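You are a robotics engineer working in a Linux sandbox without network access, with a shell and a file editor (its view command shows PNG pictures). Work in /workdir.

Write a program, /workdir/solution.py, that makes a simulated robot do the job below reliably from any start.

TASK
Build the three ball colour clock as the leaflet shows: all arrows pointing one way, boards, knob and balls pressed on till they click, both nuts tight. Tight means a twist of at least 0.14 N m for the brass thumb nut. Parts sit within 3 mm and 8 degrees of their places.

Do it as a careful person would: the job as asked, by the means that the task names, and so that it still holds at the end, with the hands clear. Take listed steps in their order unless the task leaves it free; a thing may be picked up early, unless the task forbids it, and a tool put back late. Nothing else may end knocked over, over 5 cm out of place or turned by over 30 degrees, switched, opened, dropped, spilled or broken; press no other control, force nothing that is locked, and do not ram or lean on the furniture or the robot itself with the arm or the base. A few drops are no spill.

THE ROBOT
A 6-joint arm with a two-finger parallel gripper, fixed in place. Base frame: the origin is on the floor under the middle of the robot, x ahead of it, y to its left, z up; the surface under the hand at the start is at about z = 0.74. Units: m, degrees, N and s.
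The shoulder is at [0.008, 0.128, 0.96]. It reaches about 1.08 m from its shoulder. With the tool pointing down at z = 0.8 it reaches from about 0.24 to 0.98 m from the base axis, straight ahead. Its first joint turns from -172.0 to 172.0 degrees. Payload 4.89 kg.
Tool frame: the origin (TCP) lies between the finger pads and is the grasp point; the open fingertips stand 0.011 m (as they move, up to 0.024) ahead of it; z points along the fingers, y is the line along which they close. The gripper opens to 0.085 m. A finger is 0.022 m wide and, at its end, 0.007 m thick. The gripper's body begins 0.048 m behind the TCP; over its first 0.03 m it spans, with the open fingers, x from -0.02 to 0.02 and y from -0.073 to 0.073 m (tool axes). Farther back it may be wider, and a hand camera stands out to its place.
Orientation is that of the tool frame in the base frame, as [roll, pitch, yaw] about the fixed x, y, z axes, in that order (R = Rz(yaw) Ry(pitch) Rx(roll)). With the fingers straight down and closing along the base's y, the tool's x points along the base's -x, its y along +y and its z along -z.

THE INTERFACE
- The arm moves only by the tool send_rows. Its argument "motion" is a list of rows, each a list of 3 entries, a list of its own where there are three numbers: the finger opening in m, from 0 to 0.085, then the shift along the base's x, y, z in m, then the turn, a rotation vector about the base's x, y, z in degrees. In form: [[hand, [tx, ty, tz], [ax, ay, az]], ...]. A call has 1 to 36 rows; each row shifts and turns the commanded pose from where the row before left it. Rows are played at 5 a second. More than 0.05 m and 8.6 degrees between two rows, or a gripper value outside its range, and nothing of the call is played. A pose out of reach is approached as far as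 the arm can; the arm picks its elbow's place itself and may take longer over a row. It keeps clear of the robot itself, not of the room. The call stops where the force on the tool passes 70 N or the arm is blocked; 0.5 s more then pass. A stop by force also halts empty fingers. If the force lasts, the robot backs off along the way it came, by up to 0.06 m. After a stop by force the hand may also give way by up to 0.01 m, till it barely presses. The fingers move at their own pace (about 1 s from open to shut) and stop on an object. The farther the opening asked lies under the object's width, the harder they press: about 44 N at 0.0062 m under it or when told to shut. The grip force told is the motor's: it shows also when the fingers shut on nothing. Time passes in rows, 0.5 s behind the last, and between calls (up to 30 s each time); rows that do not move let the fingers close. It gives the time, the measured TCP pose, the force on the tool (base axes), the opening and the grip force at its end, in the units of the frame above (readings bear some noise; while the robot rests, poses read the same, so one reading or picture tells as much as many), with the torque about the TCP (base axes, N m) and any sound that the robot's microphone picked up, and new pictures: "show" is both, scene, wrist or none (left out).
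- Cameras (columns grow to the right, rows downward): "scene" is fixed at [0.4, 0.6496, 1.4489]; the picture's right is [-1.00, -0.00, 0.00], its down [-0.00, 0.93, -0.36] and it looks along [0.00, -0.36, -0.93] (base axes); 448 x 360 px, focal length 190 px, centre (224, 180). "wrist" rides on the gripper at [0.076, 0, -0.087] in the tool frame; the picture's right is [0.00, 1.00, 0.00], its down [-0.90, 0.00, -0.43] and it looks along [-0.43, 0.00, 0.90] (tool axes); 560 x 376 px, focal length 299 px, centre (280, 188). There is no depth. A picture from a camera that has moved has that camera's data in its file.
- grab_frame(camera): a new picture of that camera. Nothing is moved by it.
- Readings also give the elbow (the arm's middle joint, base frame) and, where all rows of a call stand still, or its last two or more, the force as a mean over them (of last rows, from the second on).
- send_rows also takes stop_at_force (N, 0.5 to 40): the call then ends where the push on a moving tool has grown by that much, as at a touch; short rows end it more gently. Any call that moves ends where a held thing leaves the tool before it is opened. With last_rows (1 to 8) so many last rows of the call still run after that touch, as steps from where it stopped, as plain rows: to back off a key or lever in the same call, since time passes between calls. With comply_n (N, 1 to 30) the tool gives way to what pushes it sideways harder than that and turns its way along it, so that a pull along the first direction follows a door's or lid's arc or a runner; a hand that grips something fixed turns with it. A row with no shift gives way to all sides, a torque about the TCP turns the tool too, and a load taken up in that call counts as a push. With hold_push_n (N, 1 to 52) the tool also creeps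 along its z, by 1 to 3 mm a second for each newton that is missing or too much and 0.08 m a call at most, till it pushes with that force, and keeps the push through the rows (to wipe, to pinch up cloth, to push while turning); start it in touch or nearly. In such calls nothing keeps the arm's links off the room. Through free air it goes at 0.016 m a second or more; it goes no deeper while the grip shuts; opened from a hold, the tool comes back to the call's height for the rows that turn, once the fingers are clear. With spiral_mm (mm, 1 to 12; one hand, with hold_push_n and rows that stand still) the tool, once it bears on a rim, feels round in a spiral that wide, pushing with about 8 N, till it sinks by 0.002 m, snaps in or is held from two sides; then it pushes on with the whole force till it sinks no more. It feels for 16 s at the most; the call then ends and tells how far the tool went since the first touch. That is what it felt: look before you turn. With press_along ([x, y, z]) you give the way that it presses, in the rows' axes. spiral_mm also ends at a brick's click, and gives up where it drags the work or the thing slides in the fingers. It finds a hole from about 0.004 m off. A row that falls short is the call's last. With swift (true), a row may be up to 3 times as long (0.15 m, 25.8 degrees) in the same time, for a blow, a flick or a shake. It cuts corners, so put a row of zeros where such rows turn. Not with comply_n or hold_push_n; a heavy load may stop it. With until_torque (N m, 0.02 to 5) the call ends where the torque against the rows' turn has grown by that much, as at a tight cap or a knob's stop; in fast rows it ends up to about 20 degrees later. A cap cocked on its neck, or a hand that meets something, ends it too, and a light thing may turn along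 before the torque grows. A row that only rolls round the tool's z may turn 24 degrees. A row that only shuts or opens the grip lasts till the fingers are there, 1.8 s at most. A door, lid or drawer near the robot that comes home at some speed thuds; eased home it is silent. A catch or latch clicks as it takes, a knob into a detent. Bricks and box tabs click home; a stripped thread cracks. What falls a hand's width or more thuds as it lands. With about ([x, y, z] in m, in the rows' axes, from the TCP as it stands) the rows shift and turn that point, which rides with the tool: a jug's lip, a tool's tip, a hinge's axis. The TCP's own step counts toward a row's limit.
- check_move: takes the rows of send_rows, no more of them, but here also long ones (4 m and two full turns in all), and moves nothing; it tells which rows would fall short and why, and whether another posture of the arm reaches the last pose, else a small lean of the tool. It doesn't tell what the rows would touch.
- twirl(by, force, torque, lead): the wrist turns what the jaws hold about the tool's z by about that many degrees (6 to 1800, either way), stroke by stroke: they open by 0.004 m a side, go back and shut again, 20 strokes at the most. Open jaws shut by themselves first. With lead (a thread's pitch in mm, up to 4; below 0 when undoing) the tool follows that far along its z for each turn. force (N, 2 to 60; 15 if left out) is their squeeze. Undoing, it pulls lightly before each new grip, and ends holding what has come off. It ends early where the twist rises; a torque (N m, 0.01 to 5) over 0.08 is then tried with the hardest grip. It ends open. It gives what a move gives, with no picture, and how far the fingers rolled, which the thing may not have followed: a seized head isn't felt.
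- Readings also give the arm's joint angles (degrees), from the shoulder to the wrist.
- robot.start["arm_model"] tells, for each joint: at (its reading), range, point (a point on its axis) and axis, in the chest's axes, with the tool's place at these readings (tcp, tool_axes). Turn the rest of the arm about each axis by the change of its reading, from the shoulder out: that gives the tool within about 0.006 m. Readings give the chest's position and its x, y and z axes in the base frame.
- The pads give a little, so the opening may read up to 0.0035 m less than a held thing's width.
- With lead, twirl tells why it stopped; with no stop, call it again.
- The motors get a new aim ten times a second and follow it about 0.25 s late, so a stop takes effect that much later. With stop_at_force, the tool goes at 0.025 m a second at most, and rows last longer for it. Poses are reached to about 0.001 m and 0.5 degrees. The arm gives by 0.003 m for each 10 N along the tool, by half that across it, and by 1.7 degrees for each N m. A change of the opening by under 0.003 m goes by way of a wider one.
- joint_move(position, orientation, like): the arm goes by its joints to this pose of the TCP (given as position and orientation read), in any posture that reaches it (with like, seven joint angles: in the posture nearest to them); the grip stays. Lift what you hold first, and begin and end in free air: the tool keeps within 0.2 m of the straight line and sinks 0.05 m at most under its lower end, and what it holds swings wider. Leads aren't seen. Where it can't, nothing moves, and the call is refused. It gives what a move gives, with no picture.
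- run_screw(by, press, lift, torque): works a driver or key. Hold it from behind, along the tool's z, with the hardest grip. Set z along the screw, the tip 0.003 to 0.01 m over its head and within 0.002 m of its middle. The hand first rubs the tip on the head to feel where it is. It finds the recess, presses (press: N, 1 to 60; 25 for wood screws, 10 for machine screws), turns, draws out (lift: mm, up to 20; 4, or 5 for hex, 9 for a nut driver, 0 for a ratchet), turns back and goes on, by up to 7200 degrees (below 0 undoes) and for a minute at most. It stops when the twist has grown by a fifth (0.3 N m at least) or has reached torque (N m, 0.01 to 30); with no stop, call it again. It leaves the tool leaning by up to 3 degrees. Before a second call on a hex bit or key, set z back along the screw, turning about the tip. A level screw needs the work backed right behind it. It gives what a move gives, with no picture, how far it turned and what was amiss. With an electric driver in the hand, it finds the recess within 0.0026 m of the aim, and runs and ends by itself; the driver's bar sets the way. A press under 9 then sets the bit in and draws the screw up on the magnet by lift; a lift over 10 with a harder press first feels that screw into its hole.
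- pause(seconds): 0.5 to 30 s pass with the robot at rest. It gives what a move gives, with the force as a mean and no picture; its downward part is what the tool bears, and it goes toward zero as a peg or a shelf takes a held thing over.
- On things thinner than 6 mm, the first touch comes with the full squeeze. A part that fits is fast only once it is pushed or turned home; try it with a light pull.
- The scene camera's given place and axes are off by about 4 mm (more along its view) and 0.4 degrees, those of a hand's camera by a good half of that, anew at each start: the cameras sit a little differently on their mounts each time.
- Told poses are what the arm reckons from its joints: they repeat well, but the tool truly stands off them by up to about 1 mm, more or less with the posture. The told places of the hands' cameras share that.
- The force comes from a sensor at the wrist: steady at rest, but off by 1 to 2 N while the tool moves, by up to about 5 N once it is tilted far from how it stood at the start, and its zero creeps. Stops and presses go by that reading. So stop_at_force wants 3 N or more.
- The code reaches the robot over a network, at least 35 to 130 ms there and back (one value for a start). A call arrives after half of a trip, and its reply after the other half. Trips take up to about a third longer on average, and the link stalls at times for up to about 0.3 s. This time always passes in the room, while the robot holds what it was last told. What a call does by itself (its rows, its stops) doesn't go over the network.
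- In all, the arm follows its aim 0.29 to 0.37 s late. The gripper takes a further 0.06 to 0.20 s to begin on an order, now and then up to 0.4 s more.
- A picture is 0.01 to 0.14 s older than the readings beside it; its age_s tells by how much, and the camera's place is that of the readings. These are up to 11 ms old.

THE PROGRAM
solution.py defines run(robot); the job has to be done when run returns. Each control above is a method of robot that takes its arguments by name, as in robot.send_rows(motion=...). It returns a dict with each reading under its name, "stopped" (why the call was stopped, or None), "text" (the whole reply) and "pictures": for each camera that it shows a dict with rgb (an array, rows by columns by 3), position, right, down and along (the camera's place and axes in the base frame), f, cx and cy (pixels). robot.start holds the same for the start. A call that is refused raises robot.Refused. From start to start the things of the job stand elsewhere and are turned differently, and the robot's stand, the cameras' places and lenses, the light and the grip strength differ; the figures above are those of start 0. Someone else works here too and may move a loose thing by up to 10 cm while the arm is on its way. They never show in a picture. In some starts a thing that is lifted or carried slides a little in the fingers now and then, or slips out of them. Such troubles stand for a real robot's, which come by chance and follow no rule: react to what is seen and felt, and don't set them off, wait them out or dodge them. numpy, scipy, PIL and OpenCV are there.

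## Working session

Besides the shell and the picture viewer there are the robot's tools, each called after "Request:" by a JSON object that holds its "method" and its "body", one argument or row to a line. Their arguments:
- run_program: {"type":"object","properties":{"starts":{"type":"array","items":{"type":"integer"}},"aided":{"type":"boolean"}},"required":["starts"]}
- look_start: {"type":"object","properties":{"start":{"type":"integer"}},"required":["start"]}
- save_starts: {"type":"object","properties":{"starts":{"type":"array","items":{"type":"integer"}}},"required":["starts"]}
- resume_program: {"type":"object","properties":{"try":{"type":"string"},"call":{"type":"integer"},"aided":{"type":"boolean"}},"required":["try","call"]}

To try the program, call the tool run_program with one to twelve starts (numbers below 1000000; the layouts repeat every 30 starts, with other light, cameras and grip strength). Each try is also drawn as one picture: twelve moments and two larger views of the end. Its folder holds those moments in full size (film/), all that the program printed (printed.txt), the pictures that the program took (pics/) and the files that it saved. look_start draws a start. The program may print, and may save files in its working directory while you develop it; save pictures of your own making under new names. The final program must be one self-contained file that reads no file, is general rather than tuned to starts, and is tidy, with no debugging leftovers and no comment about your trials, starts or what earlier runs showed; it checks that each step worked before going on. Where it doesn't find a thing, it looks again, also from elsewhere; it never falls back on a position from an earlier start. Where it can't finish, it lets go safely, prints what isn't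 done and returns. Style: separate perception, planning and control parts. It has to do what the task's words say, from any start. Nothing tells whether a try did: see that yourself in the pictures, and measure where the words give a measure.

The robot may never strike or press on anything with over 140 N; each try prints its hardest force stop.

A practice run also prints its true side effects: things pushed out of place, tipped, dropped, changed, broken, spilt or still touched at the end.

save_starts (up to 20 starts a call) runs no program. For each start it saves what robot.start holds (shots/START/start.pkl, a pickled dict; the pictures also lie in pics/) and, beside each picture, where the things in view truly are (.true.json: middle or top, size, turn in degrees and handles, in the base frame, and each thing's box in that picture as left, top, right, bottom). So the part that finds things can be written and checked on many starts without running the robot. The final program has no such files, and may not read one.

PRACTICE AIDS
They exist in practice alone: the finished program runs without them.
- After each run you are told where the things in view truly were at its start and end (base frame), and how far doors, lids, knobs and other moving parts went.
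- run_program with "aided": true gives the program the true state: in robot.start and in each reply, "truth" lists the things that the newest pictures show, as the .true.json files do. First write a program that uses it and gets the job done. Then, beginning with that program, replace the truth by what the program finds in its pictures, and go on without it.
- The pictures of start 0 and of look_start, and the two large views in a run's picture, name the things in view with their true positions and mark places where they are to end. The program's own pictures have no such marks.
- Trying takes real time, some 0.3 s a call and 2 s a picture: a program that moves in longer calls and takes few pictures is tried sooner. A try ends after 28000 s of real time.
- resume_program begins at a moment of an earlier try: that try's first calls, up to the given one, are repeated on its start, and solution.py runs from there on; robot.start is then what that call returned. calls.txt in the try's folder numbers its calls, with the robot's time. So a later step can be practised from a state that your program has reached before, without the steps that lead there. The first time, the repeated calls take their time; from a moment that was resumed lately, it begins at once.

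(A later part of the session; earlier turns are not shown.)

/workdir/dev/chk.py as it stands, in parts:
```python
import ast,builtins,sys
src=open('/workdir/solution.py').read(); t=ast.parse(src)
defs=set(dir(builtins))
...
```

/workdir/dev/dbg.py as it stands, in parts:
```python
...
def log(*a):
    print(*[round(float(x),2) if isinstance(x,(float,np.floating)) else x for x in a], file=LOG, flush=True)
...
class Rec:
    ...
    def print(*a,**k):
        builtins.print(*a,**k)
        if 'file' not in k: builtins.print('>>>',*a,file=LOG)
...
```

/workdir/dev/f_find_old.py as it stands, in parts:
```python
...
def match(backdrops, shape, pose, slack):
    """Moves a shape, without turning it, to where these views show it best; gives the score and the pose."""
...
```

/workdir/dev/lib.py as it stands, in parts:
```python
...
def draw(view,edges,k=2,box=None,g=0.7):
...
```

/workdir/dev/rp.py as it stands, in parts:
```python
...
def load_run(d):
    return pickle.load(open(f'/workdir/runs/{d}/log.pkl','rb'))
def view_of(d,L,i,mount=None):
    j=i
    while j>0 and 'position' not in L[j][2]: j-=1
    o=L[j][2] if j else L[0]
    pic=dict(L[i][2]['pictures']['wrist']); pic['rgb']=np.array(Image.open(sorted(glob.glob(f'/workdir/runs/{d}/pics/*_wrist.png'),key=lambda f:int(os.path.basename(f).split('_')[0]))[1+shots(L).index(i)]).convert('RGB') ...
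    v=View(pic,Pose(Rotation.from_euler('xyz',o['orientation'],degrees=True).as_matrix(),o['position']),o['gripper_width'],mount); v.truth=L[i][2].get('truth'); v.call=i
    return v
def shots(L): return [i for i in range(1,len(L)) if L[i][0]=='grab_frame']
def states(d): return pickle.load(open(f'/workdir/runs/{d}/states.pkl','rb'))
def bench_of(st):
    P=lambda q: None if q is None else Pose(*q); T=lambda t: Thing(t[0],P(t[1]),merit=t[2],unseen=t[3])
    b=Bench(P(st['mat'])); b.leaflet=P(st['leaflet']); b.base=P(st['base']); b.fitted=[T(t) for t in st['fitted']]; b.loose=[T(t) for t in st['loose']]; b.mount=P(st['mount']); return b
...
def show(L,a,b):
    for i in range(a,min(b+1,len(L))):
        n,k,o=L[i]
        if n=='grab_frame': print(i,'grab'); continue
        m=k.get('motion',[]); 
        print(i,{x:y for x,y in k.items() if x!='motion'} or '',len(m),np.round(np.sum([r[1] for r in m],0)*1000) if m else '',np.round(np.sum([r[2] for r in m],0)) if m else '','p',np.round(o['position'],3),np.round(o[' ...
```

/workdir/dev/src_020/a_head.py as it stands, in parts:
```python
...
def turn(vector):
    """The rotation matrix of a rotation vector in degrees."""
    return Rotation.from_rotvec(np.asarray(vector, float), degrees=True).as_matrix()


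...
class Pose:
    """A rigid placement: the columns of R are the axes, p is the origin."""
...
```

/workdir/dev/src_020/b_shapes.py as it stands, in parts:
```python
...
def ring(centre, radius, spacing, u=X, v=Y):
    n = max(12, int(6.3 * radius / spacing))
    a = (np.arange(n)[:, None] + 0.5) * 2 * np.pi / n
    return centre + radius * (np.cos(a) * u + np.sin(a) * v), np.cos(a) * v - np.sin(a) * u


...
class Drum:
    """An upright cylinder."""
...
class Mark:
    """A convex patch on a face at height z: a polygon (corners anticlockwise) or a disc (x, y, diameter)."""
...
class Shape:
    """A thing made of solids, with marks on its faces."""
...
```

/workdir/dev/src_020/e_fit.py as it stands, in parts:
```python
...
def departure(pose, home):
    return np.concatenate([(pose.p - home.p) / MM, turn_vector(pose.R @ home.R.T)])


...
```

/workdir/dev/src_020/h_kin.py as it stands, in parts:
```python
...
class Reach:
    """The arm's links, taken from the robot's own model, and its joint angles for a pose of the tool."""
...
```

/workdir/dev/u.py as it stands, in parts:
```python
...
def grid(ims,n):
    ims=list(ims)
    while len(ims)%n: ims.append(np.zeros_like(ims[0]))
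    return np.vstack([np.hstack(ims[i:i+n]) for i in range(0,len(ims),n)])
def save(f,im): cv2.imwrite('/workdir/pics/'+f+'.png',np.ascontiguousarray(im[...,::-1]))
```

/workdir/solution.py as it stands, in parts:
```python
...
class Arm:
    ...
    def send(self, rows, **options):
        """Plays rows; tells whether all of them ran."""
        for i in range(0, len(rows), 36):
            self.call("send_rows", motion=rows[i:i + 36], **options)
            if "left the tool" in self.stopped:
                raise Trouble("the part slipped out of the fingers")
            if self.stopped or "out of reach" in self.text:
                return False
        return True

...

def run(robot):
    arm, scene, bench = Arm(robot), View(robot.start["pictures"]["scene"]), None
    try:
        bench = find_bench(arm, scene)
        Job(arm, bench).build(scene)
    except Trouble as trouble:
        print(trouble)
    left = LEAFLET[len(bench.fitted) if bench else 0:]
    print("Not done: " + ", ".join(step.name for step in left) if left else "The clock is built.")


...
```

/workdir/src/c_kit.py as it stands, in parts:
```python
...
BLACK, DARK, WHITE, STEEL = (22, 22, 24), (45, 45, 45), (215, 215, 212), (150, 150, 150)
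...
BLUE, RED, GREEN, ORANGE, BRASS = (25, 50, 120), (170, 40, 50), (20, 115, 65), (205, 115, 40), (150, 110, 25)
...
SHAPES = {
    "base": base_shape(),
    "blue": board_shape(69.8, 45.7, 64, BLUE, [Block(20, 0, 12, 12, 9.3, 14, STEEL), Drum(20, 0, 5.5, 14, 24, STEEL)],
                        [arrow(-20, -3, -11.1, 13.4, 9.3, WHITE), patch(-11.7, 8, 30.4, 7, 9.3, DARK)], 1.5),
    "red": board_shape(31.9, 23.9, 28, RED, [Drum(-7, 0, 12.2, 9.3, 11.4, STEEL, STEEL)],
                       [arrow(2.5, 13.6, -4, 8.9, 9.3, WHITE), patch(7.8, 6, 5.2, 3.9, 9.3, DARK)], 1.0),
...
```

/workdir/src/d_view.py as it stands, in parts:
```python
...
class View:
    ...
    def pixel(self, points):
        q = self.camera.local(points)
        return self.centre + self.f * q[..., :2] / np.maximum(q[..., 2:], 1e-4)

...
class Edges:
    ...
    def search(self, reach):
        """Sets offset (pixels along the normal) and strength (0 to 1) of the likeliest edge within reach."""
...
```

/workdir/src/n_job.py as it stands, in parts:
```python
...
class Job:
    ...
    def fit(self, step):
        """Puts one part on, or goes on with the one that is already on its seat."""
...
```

```bash
cd /workdir/dev; cat lib.py; cat u.py | head -60; python3 - <<'E'
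from rp import *
L=load_run('021_start69'); show(L,187,206)
print([t for t in L[197][2].get('truth',[]) if 'orange' in t['name']])
E
```

```text
import glob,pickle,json,os,sys,time
for _f in sorted(glob.glob('/workdir/src/[a-y]_*.py')): exec(compile(open(_f).read(),_f,'exec'),globals())
from u import gam,grid,save
np.set_printoptions(precision=3,suppress=True,linewidth=170)
def tool_of(pos,ori): return Pose(Rotation.from_euler('xyz',ori,degrees=True).as_matrix(),pos)
def draw(view,edges,k=2,box=None,g=0.7):
    im=cv2.resize(gam(view.rgb,g),None,fx=k,fy=k,interpolation=cv2.INTER_CUBIC)
    for e in edges:
        st=getattr(e,'strength',np.ones(len(e.uv))); off=getattr(e,'offset',np.zeros(len(e.uv)))
        for (u,v),s,o in zip(e.uv,st,off):
            c=(0,255,0) if s>0.3 and abs(o)<0.8 else (255,0,255)
            cv2.circle(im,(int(round(((u+.5)*k-.5)*16)),int(round(((v+.5)*k-.5)*16))),12,c,-1,cv2.LINE_AA,4)
    if box is not None:
        (u,v),r=box; im=cv2.getRectSubPix(im,(int(2*r*k),int(2*r*k)),(float(u*k),float(v*k)))
    return im
def log(*a): pass
def against_truth(*a): return ''
import pickle,glob,cv2,numpy as np,json
def proj(p,P):
    d=np.asarray(P,float)-p['position']
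    z=d@p['along']
    return np.stack([p['cx']+p['f']*(d@p['right'])/z,p['cy']+p['f']*(d@p['down'])/z],-1)
def ray(p,uv):
    uv=np.asarray(uv,float)
    return p['along']+((uv[...,0:1]-p['cx'])*p['right']+(uv[...,1:2]-p['cy'])*p['down'])/p['f']
def onz(p,uv,z):
    r=ray(p,uv); return p['position']+r*((z-p['position'][2])/r[...,2:3])
def ortho(p,c,yaw,w,h,res):
    a=np.radians(yaw); ex=np.array([np.cos(a),np.sin(a),0]); ey=np.array([-np.sin(a),np.cos(a),0])
    xs=(np.arange(int(w/res))-int(w/res)/2+.5)*res; ys=-(np.arange(int(h/res))-int(h/res)/2+.5)*res
    P=np.asarray(c)+xs[None,:,None]*ex+ys[:,None,None]*ey
    uv=(proj(p,P)-0.5).astype(np.float32)
    return cv2.remap(p['rgb'],uv[...,0],uv[...,1],cv2.INTER_CUBIC)
def gam(im,g=0.6): return (255*(im/255.)**g).astype(np.uint8)
def grid(ims,n):
    ims=list(ims)
    while len(ims)%n: ims.append(np.zeros_like(ims[0]))
    return np.vstack([np.hstack(ims[i:i+n]) for i in range(0,len(ims),n)])
def save(f,im): cv2.imwrite('/workdir/pics/'+f+'.png',np.ascontiguousarray(im[...,::-1]))
187 grab
188  14 [-82. 300. -17.] [ -9.  27. -58.] p [0.318 0.857 0.828] [-180.    0.  165.] F [-0.4, -1.1, 0.9] w 0.0851 j [65. 69. 28. 96. 90. 80.]  
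189 grab
190  22 [-24.  -1.   5.] [ 31. -18. 116.] p [0.294 0.855 0.832] [180.  25. -75.] F [-0.1, -0.8, 1.2] w 0.0851 j [ 61.  55.  63. 137.  73. -41.]  
191 grab
192  2 [0. 0. 0.] [0. 0. 0.] p [0.294 0.855 0.832] [180.  25. -75.] F [-0.6, -1.2, 1.7] w 0.0289 j [ 61.  55.  63. 137.  73. -41.]  
193  9 [ -3.   9. -24.] [-24.  -6.  -0.] p [0.291 0.864 0.808] [180.  -0. -75.] F [-0.3, -0.8, 0.8] w 0.0289 j [ 66.  69.  30.  99.  90. -38.]  
194 grab
195 {'stop_at_force': 6} 6 [  0.  -0. -10.] [ 0. -0.  0.] p [0.291 0.864 0.798] [180.  -0. -75.] F [-0.3, -0.5, 0.8] w 0.0289 j [ 66.  70.  30. 100.  90. -38.]  
196 {'stop_at_force': 6} 10 [  0.  -0. -22.] [ 0. -0.  0.] p [0.291 0.864 0.775] [-180.    0.  -75.] F [-0.4, -0.4, 0.6] w 0.0289 j [ 66.  70.  32. 103.  90. -39.]  
197 {'stop_at_force': 6} 7 [-0.  0. -7.] [-0.  0. -0.] p [0.29  0.864 0.768] [-180.    0.  -75.] F [-0.3, -0.5, 1.0] w 0.0289 j [ 66.  71.  32. 104.  90. -38.]  
198  2 [0. 0. 0.] [0. 0. 0.] p [0.29  0.864 0.768] [-180.    0.  -75.] F [-0.3, -0.5, 0.9] w 0.0179 j [ 66.  71.  32. 104.  90. -38.]  
199  6 [ 0.  0. 12.] [0. 0. 0.] p [0.29  0.864 0.779] [-180.    0.  -75.] F [0.1, -0.3, 0.1] w 0.0179 j [ 66.  70.  32. 102.  90. -38.]  
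200  5 [ 0.  0. 35.] [0. 0. 0.] p [0.29  0.865 0.815] [-180.    0.  -75.] F [-0.5, -0.8, 0.2] w 0.0179 j [ 66.  69.  30.  99.  90. -38.]  
201 grab
202  23 [  31. -302.    9.] [  4.  13. 100.] p [0.322 0.561 0.824] [-179.   10.   25.] F [-0.5, -1.1, -0.4] w 0.0179 j [  50.   33.   95.  118.   85. -155.]  
203 grab
204 {'stop_at_force': 6} 5 [-2.  1. -8.] [ 1. -2. -0.] p [0.321 0.563 0.816] [-180.    9.   25.] F [-0.4, -0.3, 0.2] w 0.0179 j [  51.   33.   96.  122.   86. -154.]  
205 {'stop_at_force': 5.0} 16 [  0.   0. -16.] [0. 0. 0.] p [0.32  0.562 0.803] [-180.    9.   25.] F [-2.1, -2.2, -0.2] w 0.0179 j [  51.   34.   97.  123.   86. -154.] stopped in row 14: the force on the tool chan 
206 {'stop_at_force': 11} 14 [  0.   0. -14.] [0. 0. 0.] p [0.32  0.562 0.802] [-180.    9.   25.] F [-2.4, -2.7, 1.8] w 0.0179 j [  51.   34.   97.  124.   86. -154.] stopped in row 8: the force on the tool chang 
[{'name': 'orange setting knob', 'centre': [0.291, 0.864, 0.747], 'size': [0.018, 0.018, 0.015], 'yaw': -160.0, 'tilt': 0, 'foot_top_z': [0.74, 0.755]}]
```

```bash
cd /workdir/dev; export OMP_NUM_THREADS=1; rm -f ../pics/a.png; cat > s5.py <<'E'
from rp import *
ims=[]
for d in ['021_start69','021_start62','021_start70','021_start60']:
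    L=load_run(d); st=states(d); b=bench_of(st[5])
    c0=st[5]['call']
    # first grab with knob held
    k=[i for i in shots(L) if i>c0 and L[i-1][2].get('gripper_width',1)<0.02][:2]
    for i in k[-1:] if d!='021_start69' else k[:1]:
        v=view_of(d,L,i,b.mount)
        t=[t for t in v.truth if 'orange' in t['name']][0]
        c=np.array(t['centre']); print(d,i,t)
        uv=v.pixel(c)
        im=cv2.resize(gam(v.rgb,0.8),None,fx=5,fy=5,interpolation=cv2.INTER_CUBIC)
        ims.append(cv2.getRectSubPix(im,(400,400),(float(uv[0]*5),float(uv[1]*5))))
        pose=Pose(v.tool.R@turn(180*X),c-Z*0.00725)
        f=fit(SHAPES['knob'],pose,[v],[1.5,.4,.8,.01,.01,.01],(3,2,1.5),axes=v.tool.R)
        print(f.support,departure(f.pose,pose))
        ims.append(draw(v,f.edges,5,(uv,40),0.8))
save('a',grid(ims,4))
E
python3 s5.py
```

```text
021_start69 201 {'name': 'orange setting knob', 'centre': [0.29, 0.864, 0.794], 'size': [0.018, 0.018, 0.015], 'yaw': -160.0, 'tilt': 0, 'foot_top_z': [0.786, 0.801]}
0.33309154946829267 [ 0.388 -0.03  -0.207  0.     0.     0.   ]
021_start62 208 {'name': 'orange setting knob', 'centre': [0.352, 0.525, 0.802], 'size': [0.018, 0.018, 0.015], 'yaw': 130.0, 'tilt': 1, 'foot_top_z': [0.794, 0.809]}
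0.3473288180678876 [ 0.135  0.221 -0.395 -0.    -0.     0.   ]
021_start70 203 {'name': 'orange setting knob', 'centre': [0.353, 0.454, 0.803], 'size': [0.018, 0.018, 0.015], 'yaw': -84.0, 'tilt': 23, 'foot_top_z': [0.791, 0.814]}
0.2440408031600151 [-0.827  0.495  0.286 -0.    -0.     0.   ]
021_start60 178 {'name': 'orange setting knob', 'centre': [0.422, 0.455, 0.801], 'size': [0.018, 0.018, 0.015], 'yaw': 81.0, 'tilt': 1, 'foot_top_z': [0.793, 0.809]}
0.4632011160062012 [ 0.594  0.289 -0.431 -0.    -0.    -0.   ]
```

View /workdir/pics/a.png

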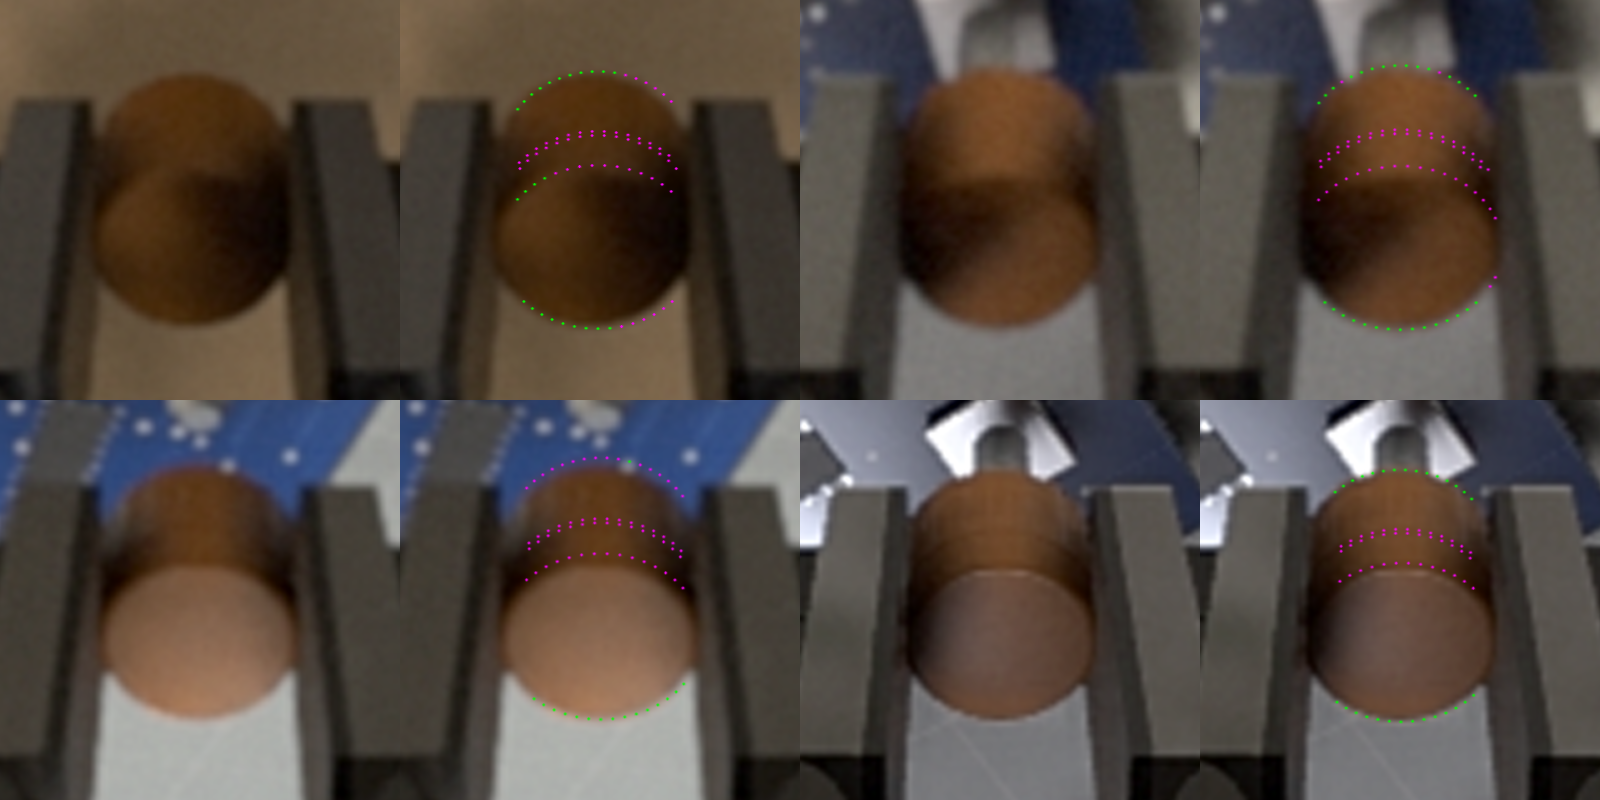

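```bash
cd /workdir/dev; python3 - <<'E'
from rp import *
for d in ['021_start69','021_start67','021_start76']:
    L=load_run(d)
    for i in range(1,len(L)):
        if 'left the tool' in (L[i][2].get('stopped') or ''):
            print(d); show(L,i-1,i); print(L[i][2]['time'],L[i-2][2].get('time'),L[i][2]['text'][:600].replace('\n',' | ')[:420])
L=load_run('021_start69')
i=[i for i in range(1,len(L)) if 'left the tool' in (L[i][2].get('stopped') or '')][0]
rows=L[i][1]['motion']
open('/workdir/solution.py','w').write('ROWS=%r\n'%rows+'''
def run(robot):
    slow=[[r[0],[x/3 for x in r[1]],[x/3 for x in r[2]]] for r in ROWS for _ in range(3)]
    for i in range(0,len(slow),12):
        o=robot.send_rows(motion=slow[i:i+12]); print(i,o['time'],o['position'],o['gripper_width'],o['stopped'])
        if o['stopped']: break
''')
print(i)
E
sed -n 225,232p ../runs/021_start69/calls.txt | cut -c1-150
```

```text
021_start69
230 grab
231  19 [154. -47.   8.] [ -1.  -0. 121.] p [0.216 0.688 0.826] [ 180.    0. -137.] F [-0.3, -0.9, 0.5] w 0.0 j [ 66.  39.  85. 125.  90.  24.] stopped in row 10: the held thing left the to 
470.9 468.2 time: 470.9 | position: [0.216, 0.6877, 0.8263] | orientation: [180.0, 0.2, -137.4] | ft_force: [-0.3, -0.9, 0.5] | ft_torque: [0.15, -0.06, 0.0] | gripper_width: 0.0 | finger_force: 35.5 | joint angles: [66.3, 39.2, 0.0, 85.3, 124.6, 90.1, 23.7] | elbow: [0.1611, 0.249, 1.2899] | joints allow a turn about the tool's z of: [150.0, -190.0] | chest position: [0.0001, -0.0001, 0.96] | chest axes: [[1.0, -0.0002, -0.0001
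021_start69
404 grab
405  30 [ 28.   2. -11.] [ 11. 106. -55.] p [0.259 0.457 0.822] [174. -62. 142.] F [0.2, -3.0, -0.8] w 0.0 j [ 24.  26. 128. 120.  34.  48.] stopped in row 27: the held thing left the to 
983.1 977.0 time: 983.1 | position: [0.2589, 0.4572, 0.8223] | orientation: [173.5, -62.5, 141.7] | ft_force: [0.2, -3.0, -0.8] | ft_torque: [0.3, 0.13, -0.22] | gripper_width: 0.0 | finger_force: 35.6 | joint angles: [24.1, 26.2, 0.0, 127.7, 120.1, 33.5, 47.8] | elbow: [0.2292, 0.083, 1.3409] | joints allow a turn about the tool's z of: [120.0, -220.0] | chest position: [0.0, -0.0001, 0.96] | chest axes: [[1.0, -0.0001, -0.0001
021_start67
298 grab
299  28 [-94. 298.   9.] [ -2.  -1. 194.] p [0.455 0.473 0.825] [-180.    0.  160.] F [-0.1, 0.5, -1.1] w 0.0 j [ 38.  30. 103. 132.  90.  58.] stopped in row 11: the held thing left the to 
594.0 591.3 time: 594.0 | position: [0.4553, 0.4729, 0.8251] | orientation: [-180.0, 0.4, 160.2] | ft_force: [-0.1, 0.5, -1.1] | ft_torque: [-0.06, -0.01, -0.02] | gripper_width: 0.0 | finger_force: 17.2 | joint angles: [37.7, 29.6, 0.0, 102.6, 132.4, 90.3, 57.5] | elbow: [0.2221, 0.1339, 1.33] | joints allow a turn about the tool's z of: [110.0, -230.0] | chest position: [-0.0002, 0.0004, 0.9601] | chest axes: [[1.0, 0.0003, 0.
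021_start76
178 grab
179  36 [ 240. -172.   -1.] [ -2.  -2. 262.] p [0.366 0.548 0.823] [-180.    0. -127.] F [0.9, -0.2, 0.4] w 0.0 j [ 49.  31. 100. 132.  90.  -4.] stopped in row 19: the held thing left the to 
364.3 359.7 time: 364.3 | position: [0.3656, 0.5481, 0.8226] | orientation: [-179.6, 0.1, -126.7] | ft_force: [0.9, -0.2, 0.4] | ft_torque: [0.0, 0.12, -0.01] | gripper_width: 0.0 | finger_force: 21.2 | joint angles: [48.7, 31.1, 0.0, 100.5, 131.7, 90.4, -4.5] | elbow: [0.1989, 0.169, 1.3239] | joints allow a turn about the tool's z of: [180.0, -170.0] | chest position: [0.0002, -0.0003, 0.9599] | chest axes: [[1.0, -0.0002, -0.
231
225 460.4 s send_rows
226 462.7 s send_rows
227 464.5 s send_rows
228 466.4 s send_rows
229 468.2 s send_rows
230 468.3 s grab_frame
231 470.9 s send_rows
232 472.4 s send_rows
```

Request:
{"method": "resume_program", "body": {
  "try": "021_start69",
  "call": 230,
  "aided": true
}}

```text
start 69: the program ran to its end; ended at 472 s after 2 calls; force stops 0; side effects: none; picture: runs/022_start69/film.png
truly, at the start (base frame, m): clock kit base middle [0.349, 0.573, 0.769], turned -45.0 degrees; black ball bar middle [0.256, 0.479, 0.765], turned -45.0 degrees; blue controller board middle [0.005, 0.622, 0.757], turned 17.0 degrees; red timekeeper board middle [0.181, 0.642, 0.754], turned 117.0 degrees; green lamp board middle [0.219, 0.852, 0.747], turned -73.0 degrees; green lamp board middle [0.168, 0.43, 0.747], turned -10.0 degrees; green lamp board middle [-0.016, 0.725, 0.747], turned -29.0 degrees; brass thumb nut middle [0.429, 0.647, 0.751], turned -43.0 degrees; brass thumb nut middle [0.496, 0.58, 0.747], turned 124.0 degrees; white diffuser ball middle [0.446, 0.433, 0.768], turned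 43.0 degrees; white diffuser ball middle [0.494, 0.345, 0.768], turned 60.0 degrees; white diffuser ball middle [0.387, 0.326, 0.768], turned -64.0 degrees; grey project board middle [0.314, 0.537, 0.749], turned -45.0 degrees
truly, at the end (base frame, m): clock kit base middle [0.349, 0.573, 0.769], turned -45.0 degrees; black ball bar middle [0.256, 0.48, 0.765], turned -45.0 degrees; cream spacer middle [0.172, 0.702, 0.757], turned 75.0 degrees; blue controller board middle [0.302, 0.575, 0.77], turned -45.0 degrees; orange setting knob middle [0.316, 0.561, 0.78], turned -59.0 degrees; white diffuser ball middle [0.387, 0.326, 0.768], turned -64.0 degrees; grey project board middle [0.314, 0.538, 0.749], turned -45.0 degrees; colour clock leaflet middle [0.564, 0.705, 0.873], turned -46.0 degrees
0 471.5 [0.1806, 0.6991, 0.8245] 0.0 None
12 472.3 [0.1806, 0.6991, 0.8245] 0.0 stopped in row 1: the held thing left the tool; the commanded pose is now the measured one
```

```bash
cd /workdir/dev; export OMP_NUM_THREADS=1
cat > s6.py <<'E'
import re,glob,numpy as np,collections
S=collections.defaultdict(list); R=collections.defaultdict(list); M=collections.defaultdict(list)
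for f in sorted(glob.glob('../runs/021_*/log.txt')):
    for l in open(f):
        m=re.match(r'^([a-z ]+) t = ',l)
        if m: step=m.group(1).replace(' board','').split()[-1]
        if l.startswith('  held'):
            s=float(l.split(']')[1].split()[0]); S[step].append(s)
            r=re.search(r'rev (\S+)',l)
            if r: R[step].append(round(s-float(r.group(1)),2))
        if l.startswith('  measured'): M[step].append(float(l.split()[4]))
for k in S: print(k,len(S[k]),'held',np.sort(S[k])[:6],np.median(S[k]),'rev',sorted(R[k])[:6],np.median(R[k]) if R[k] else '', 'seated',np.sort(M[k])[:5])
E
python3 s6.py
cat > s7.py <<'E'
from rp import *
data=[]
for d in ['021_start69','021_start62','021_start60','021_start61','021_start67','021_start79','021_start82','021_start89']:
    L=load_run(d); st=states(d); b=bench_of(st[5]); c0=st[5]['call']
    sh=[i for i in shots(L) if i>c0]
    k=[i for i in sh if L[i-1][2].get('gripper_width',1)<0.02][:1]
    free=[view_of(d,L,i,b.mount) for i in sh if i<k[0]][-3:]
    t=[t for t in free[0].truth if 'orange' in t['name']][0]
    v=view_of(d,L,k[0],b.mount); th=[t for t in v.truth if 'orange' in t['name']][0]
    if t['tilt']==0: data.append((free,np.array(t['centre']),v,np.array(th['centre'])))
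class Half(Drum):
    def __init__(s,*a,rim): Drum.__init__(s,*a); s.rim=rim
    def edges(s,spacing): return [ring(s.centre+(s.z0,s.z1)[s.rim]*Z,s.radius,spacing)]
for d0,d1,h in [(17.2,16.4,14.5),(17.2,15.6,15),(17.6,15.6,15),(17.6,15,15),(17.6,16.2,15),(18,16,15),(17.6,15.6,14.5),(17.6,16,15.4),(18,15.4,15.4)]:
    sh=Shape([Half(0,0,d0,0,h-2.5,ORANGE,rim=0),Half(0,0,d1,h-2.5,h,ORANGE,rim=1)],[Mark(0,BLACK,disc=(0,0,6.5))],1.0)
    a=[];b_=[]
    for free,c,v,ch in data:
        f=fit(sh,Pose(None,c-Z*0.0075),free,[2,2,1,.01,.01,.01]); a.append(f.support)
        g=fit(sh,Pose(None,ch-Z*0.0075),[v],[1.5,.4,.8,.01,.01,.01],(3,2,1.5),axes=v.tool.R); b_.append(g.support)
    print(d0,d1,h,np.round(np.mean(a),3),np.round(np.mean(b_),3),np.round(b_,2))
E
python3 s7.py; python3 -c "
from rp import *
L=load_run('021_start69'); print(Reach(L[0]).ranges)"
```

```text
red 25 held [0.55 0.56 0.56 0.6  0.6  0.61] 0.64 rev [0.03, 0.07, 0.13, 0.14, 0.16, 0.18] 0.24 seated [0.69 0.72 0.76 0.77 0.78]
blue 24 held [0.44 0.49 0.59 0.59 0.61 0.62] 0.65 rev [0.12, 0.14, 0.15, 0.18, 0.19, 0.19] 0.21000000000000002 seated [0.63 0.69 0.69 0.7  0.72]
green 68 held [0.44 0.44 0.45 0.46 0.46 0.46] 0.595 rev [0.03, 0.04, 0.04, 0.05, 0.05, 0.06] 0.11499999999999999 seated [0.65 0.66 0.69 0.69 0.69]
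knob 31 held [0.16 0.47 0.51 0.54 0.55 0.55] 0.64 rev []  seated [0.34 0.37 0.41 0.74 0.77]
spacer 44 held [0.37 0.4  0.47 0.49 0.5  0.51] 0.65 rev []  seated [0.56 0.56 0.66 0.69 0.69]
bar 18 held [0.64 0.69 0.74 0.77 0.8  0.8 ] 0.815 rev []  seated [0.66 0.67 0.69 0.72 0.72]
nut 40 held [0.45 0.5  0.51 0.53 0.55 0.57] 0.67 rev []  seated [0.41 0.43 0.52 0.54 0.54]
ball 57 held [0.43 0.62 0.64 0.71 0.73 0.74] 0.9 rev []  seated [0.14 0.14 0.14 0.14 0.14]
17.2 16.4 14.5 0.798 0.73 [0.56 0.71 0.82 0.82 0.67 0.79 0.83 0.65]
17.2 15.6 15 0.773 0.651 [0.5  0.53 0.56 0.77 0.92 0.64 0.65 0.63]
17.6 15.6 15 0.736 0.576 [0.43 0.51 0.5  0.67 0.84 0.53 0.57 0.55]
17.6 15 15 0.669 0.592 [0.51 0.49 0.53 0.6  0.77 0.62 0.6  0.63]
17.6 16.2 15 0.758 0.565 [0.38 0.52 0.6  0.66 0.71 0.57 0.63 0.45]
18 16 15 0.687 0.502 [0.35 0.49 0.51 0.57 0.66 0.51 0.55 0.38]
17.6 15.6 14.5 0.769 0.678 [0.57 0.57 0.56 0.81 0.96 0.67 0.64 0.64]
17.6 16 15.4 0.733 0.494 [0.32 0.47 0.54 0.53 0.63 0.52 0.57 0.36]
18 15.4 15.4 0.604 0.433 [0.34 0.39 0.36 0.48 0.66 0.36 0.5  0.38]
[[-170.  170.]
 [ -95.  112.]
 [   2.  164.]
 [ -66.  273.]
 [-170.  170.]
 [-175.  175.]]
```

```bash
cd /workdir/dev; export OMP_NUM_THREADS=1; sed -i 's/^for d0,d1,h in .*/for d0,d1,h in [(17.2,16.0,14.5),(17.2,15.6,14.5),(17.2,16,14),(17.2,16.4,14),(17.6,16,14),(17.6,15.6,14),(17.2,15.6,14),(17.6,16.2,13.6),(16.8,16,14.2)]:/' s7.py; python3 s7.py; grep -h "^  inspect" ../runs/021_*/log.txt | awk '{print $2,$4}' | sort | uniq -c; grep -h "^  measured" ../runs/021_*/log.txt | awk '$5<0.56' | cut -c1-120 | head -20
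```

```text
17.2 16.0 14.5 0.825 0.739 [0.6  0.69 0.73 0.89 0.85 0.76 0.74 0.65]
17.2 15.6 14.5 0.793 0.719 [0.63 0.6  0.64 0.88 0.96 0.71 0.66 0.66]
17.2 16 14 0.83 0.772 [0.68 0.74 0.8  0.92 0.8  0.82 0.77 0.66]
17.2 16.4 14 0.803 0.791 [0.65 0.81 0.91 0.82 0.7  0.88 0.86 0.7 ]
17.6 16 14 0.821 0.754 [0.65 0.71 0.73 0.92 0.85 0.78 0.75 0.65]
17.6 15.6 14 0.788 0.71 [0.65 0.6  0.61 0.9  0.96 0.7  0.63 0.63]
17.2 15.6 14 0.795 0.696 [0.62 0.59 0.62 0.9  0.92 0.71 0.6  0.6 ]
17.6 16.2 13.6 0.827 0.783 [0.68 0.77 0.85 0.88 0.76 0.85 0.82 0.67]
16.8 16 14.2 0.799 0.768 [0.68 0.72 0.81 0.9  0.77 0.84 0.77 0.65]
     33 ball ball
      9 bar bar
     12 blue blue
     34 green green
     19 knob knob
      6 knob nut
      2 knob spacer
     20 nut nut
      1 nut spacer
     12 red red
      2 spacer green
     20 spacer spacer
  measured 2.15 -2.38 0.0 0.21 fast False T: [-30.6  31.9  -3.6] yaw 0 tilt 0
  measured 3.9 0.77 0.0 0.2 fast False T: [-28.8  33.3  -0.5] yaw 0 tilt 0
  measured 3.02 1.18 0.0 0.14 fast False T: [-34.   30.3  -0. ] yaw 0 tilt 0
  measured 2.57 2.54 0.0 0.14 fast False T: [-32.3  30.4   1.3] yaw 0 tilt 0
  measured 0.69 -2.49 3.64 0.54 fast False T: [-0.2  0.3 -3.8] yaw 0 tilt 180
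  measured 1.13 -2.07 1.79 0.52 fast False T: [ 0.1  0.3 -3.2] yaw 0 tilt 180
  measured 0.17 -2.61 1.86 0.43 fast False T: [-0.3 -0.3 -3.8] yaw 0 tilt 180
  measured 0.99 -3.81 2.89 0.54 fast False T: [ 0.4 -0.2 -5. ] yaw 0 tilt 180
  measured 0.45 -2.31 3.38 0.41 fast False T: [ 0.2 -0.8 -3.5] yaw 0 tilt 180
  measured 1.48 -2.65 0.0 0.14 fast False T: [-18.4  16.2  -4. ] yaw 0 tilt 142
  measured 1.17 3.32 1.51 0.41 fast False T: [-14.7 -13.2   6.6] yaw 0 tilt 89
  measured 0.6 2.62 1.85 0.37 fast False T: [-14.1 -12.2   5.8] yaw 0 tilt 89
  measured 0.59 3.09 0.96 0.34 fast False T: [-13.9 -13.1   6.3] yaw 0 tilt 89
  measured 1.92 0.82 0.0 0.14 fast False T: [  32.8 -169.    44.4] yaw 0 tilt 180
  measured 1.45 5.63 0.0 0.14 fast False T: [  33.3 -168.    49.2] yaw 0 tilt 180
```

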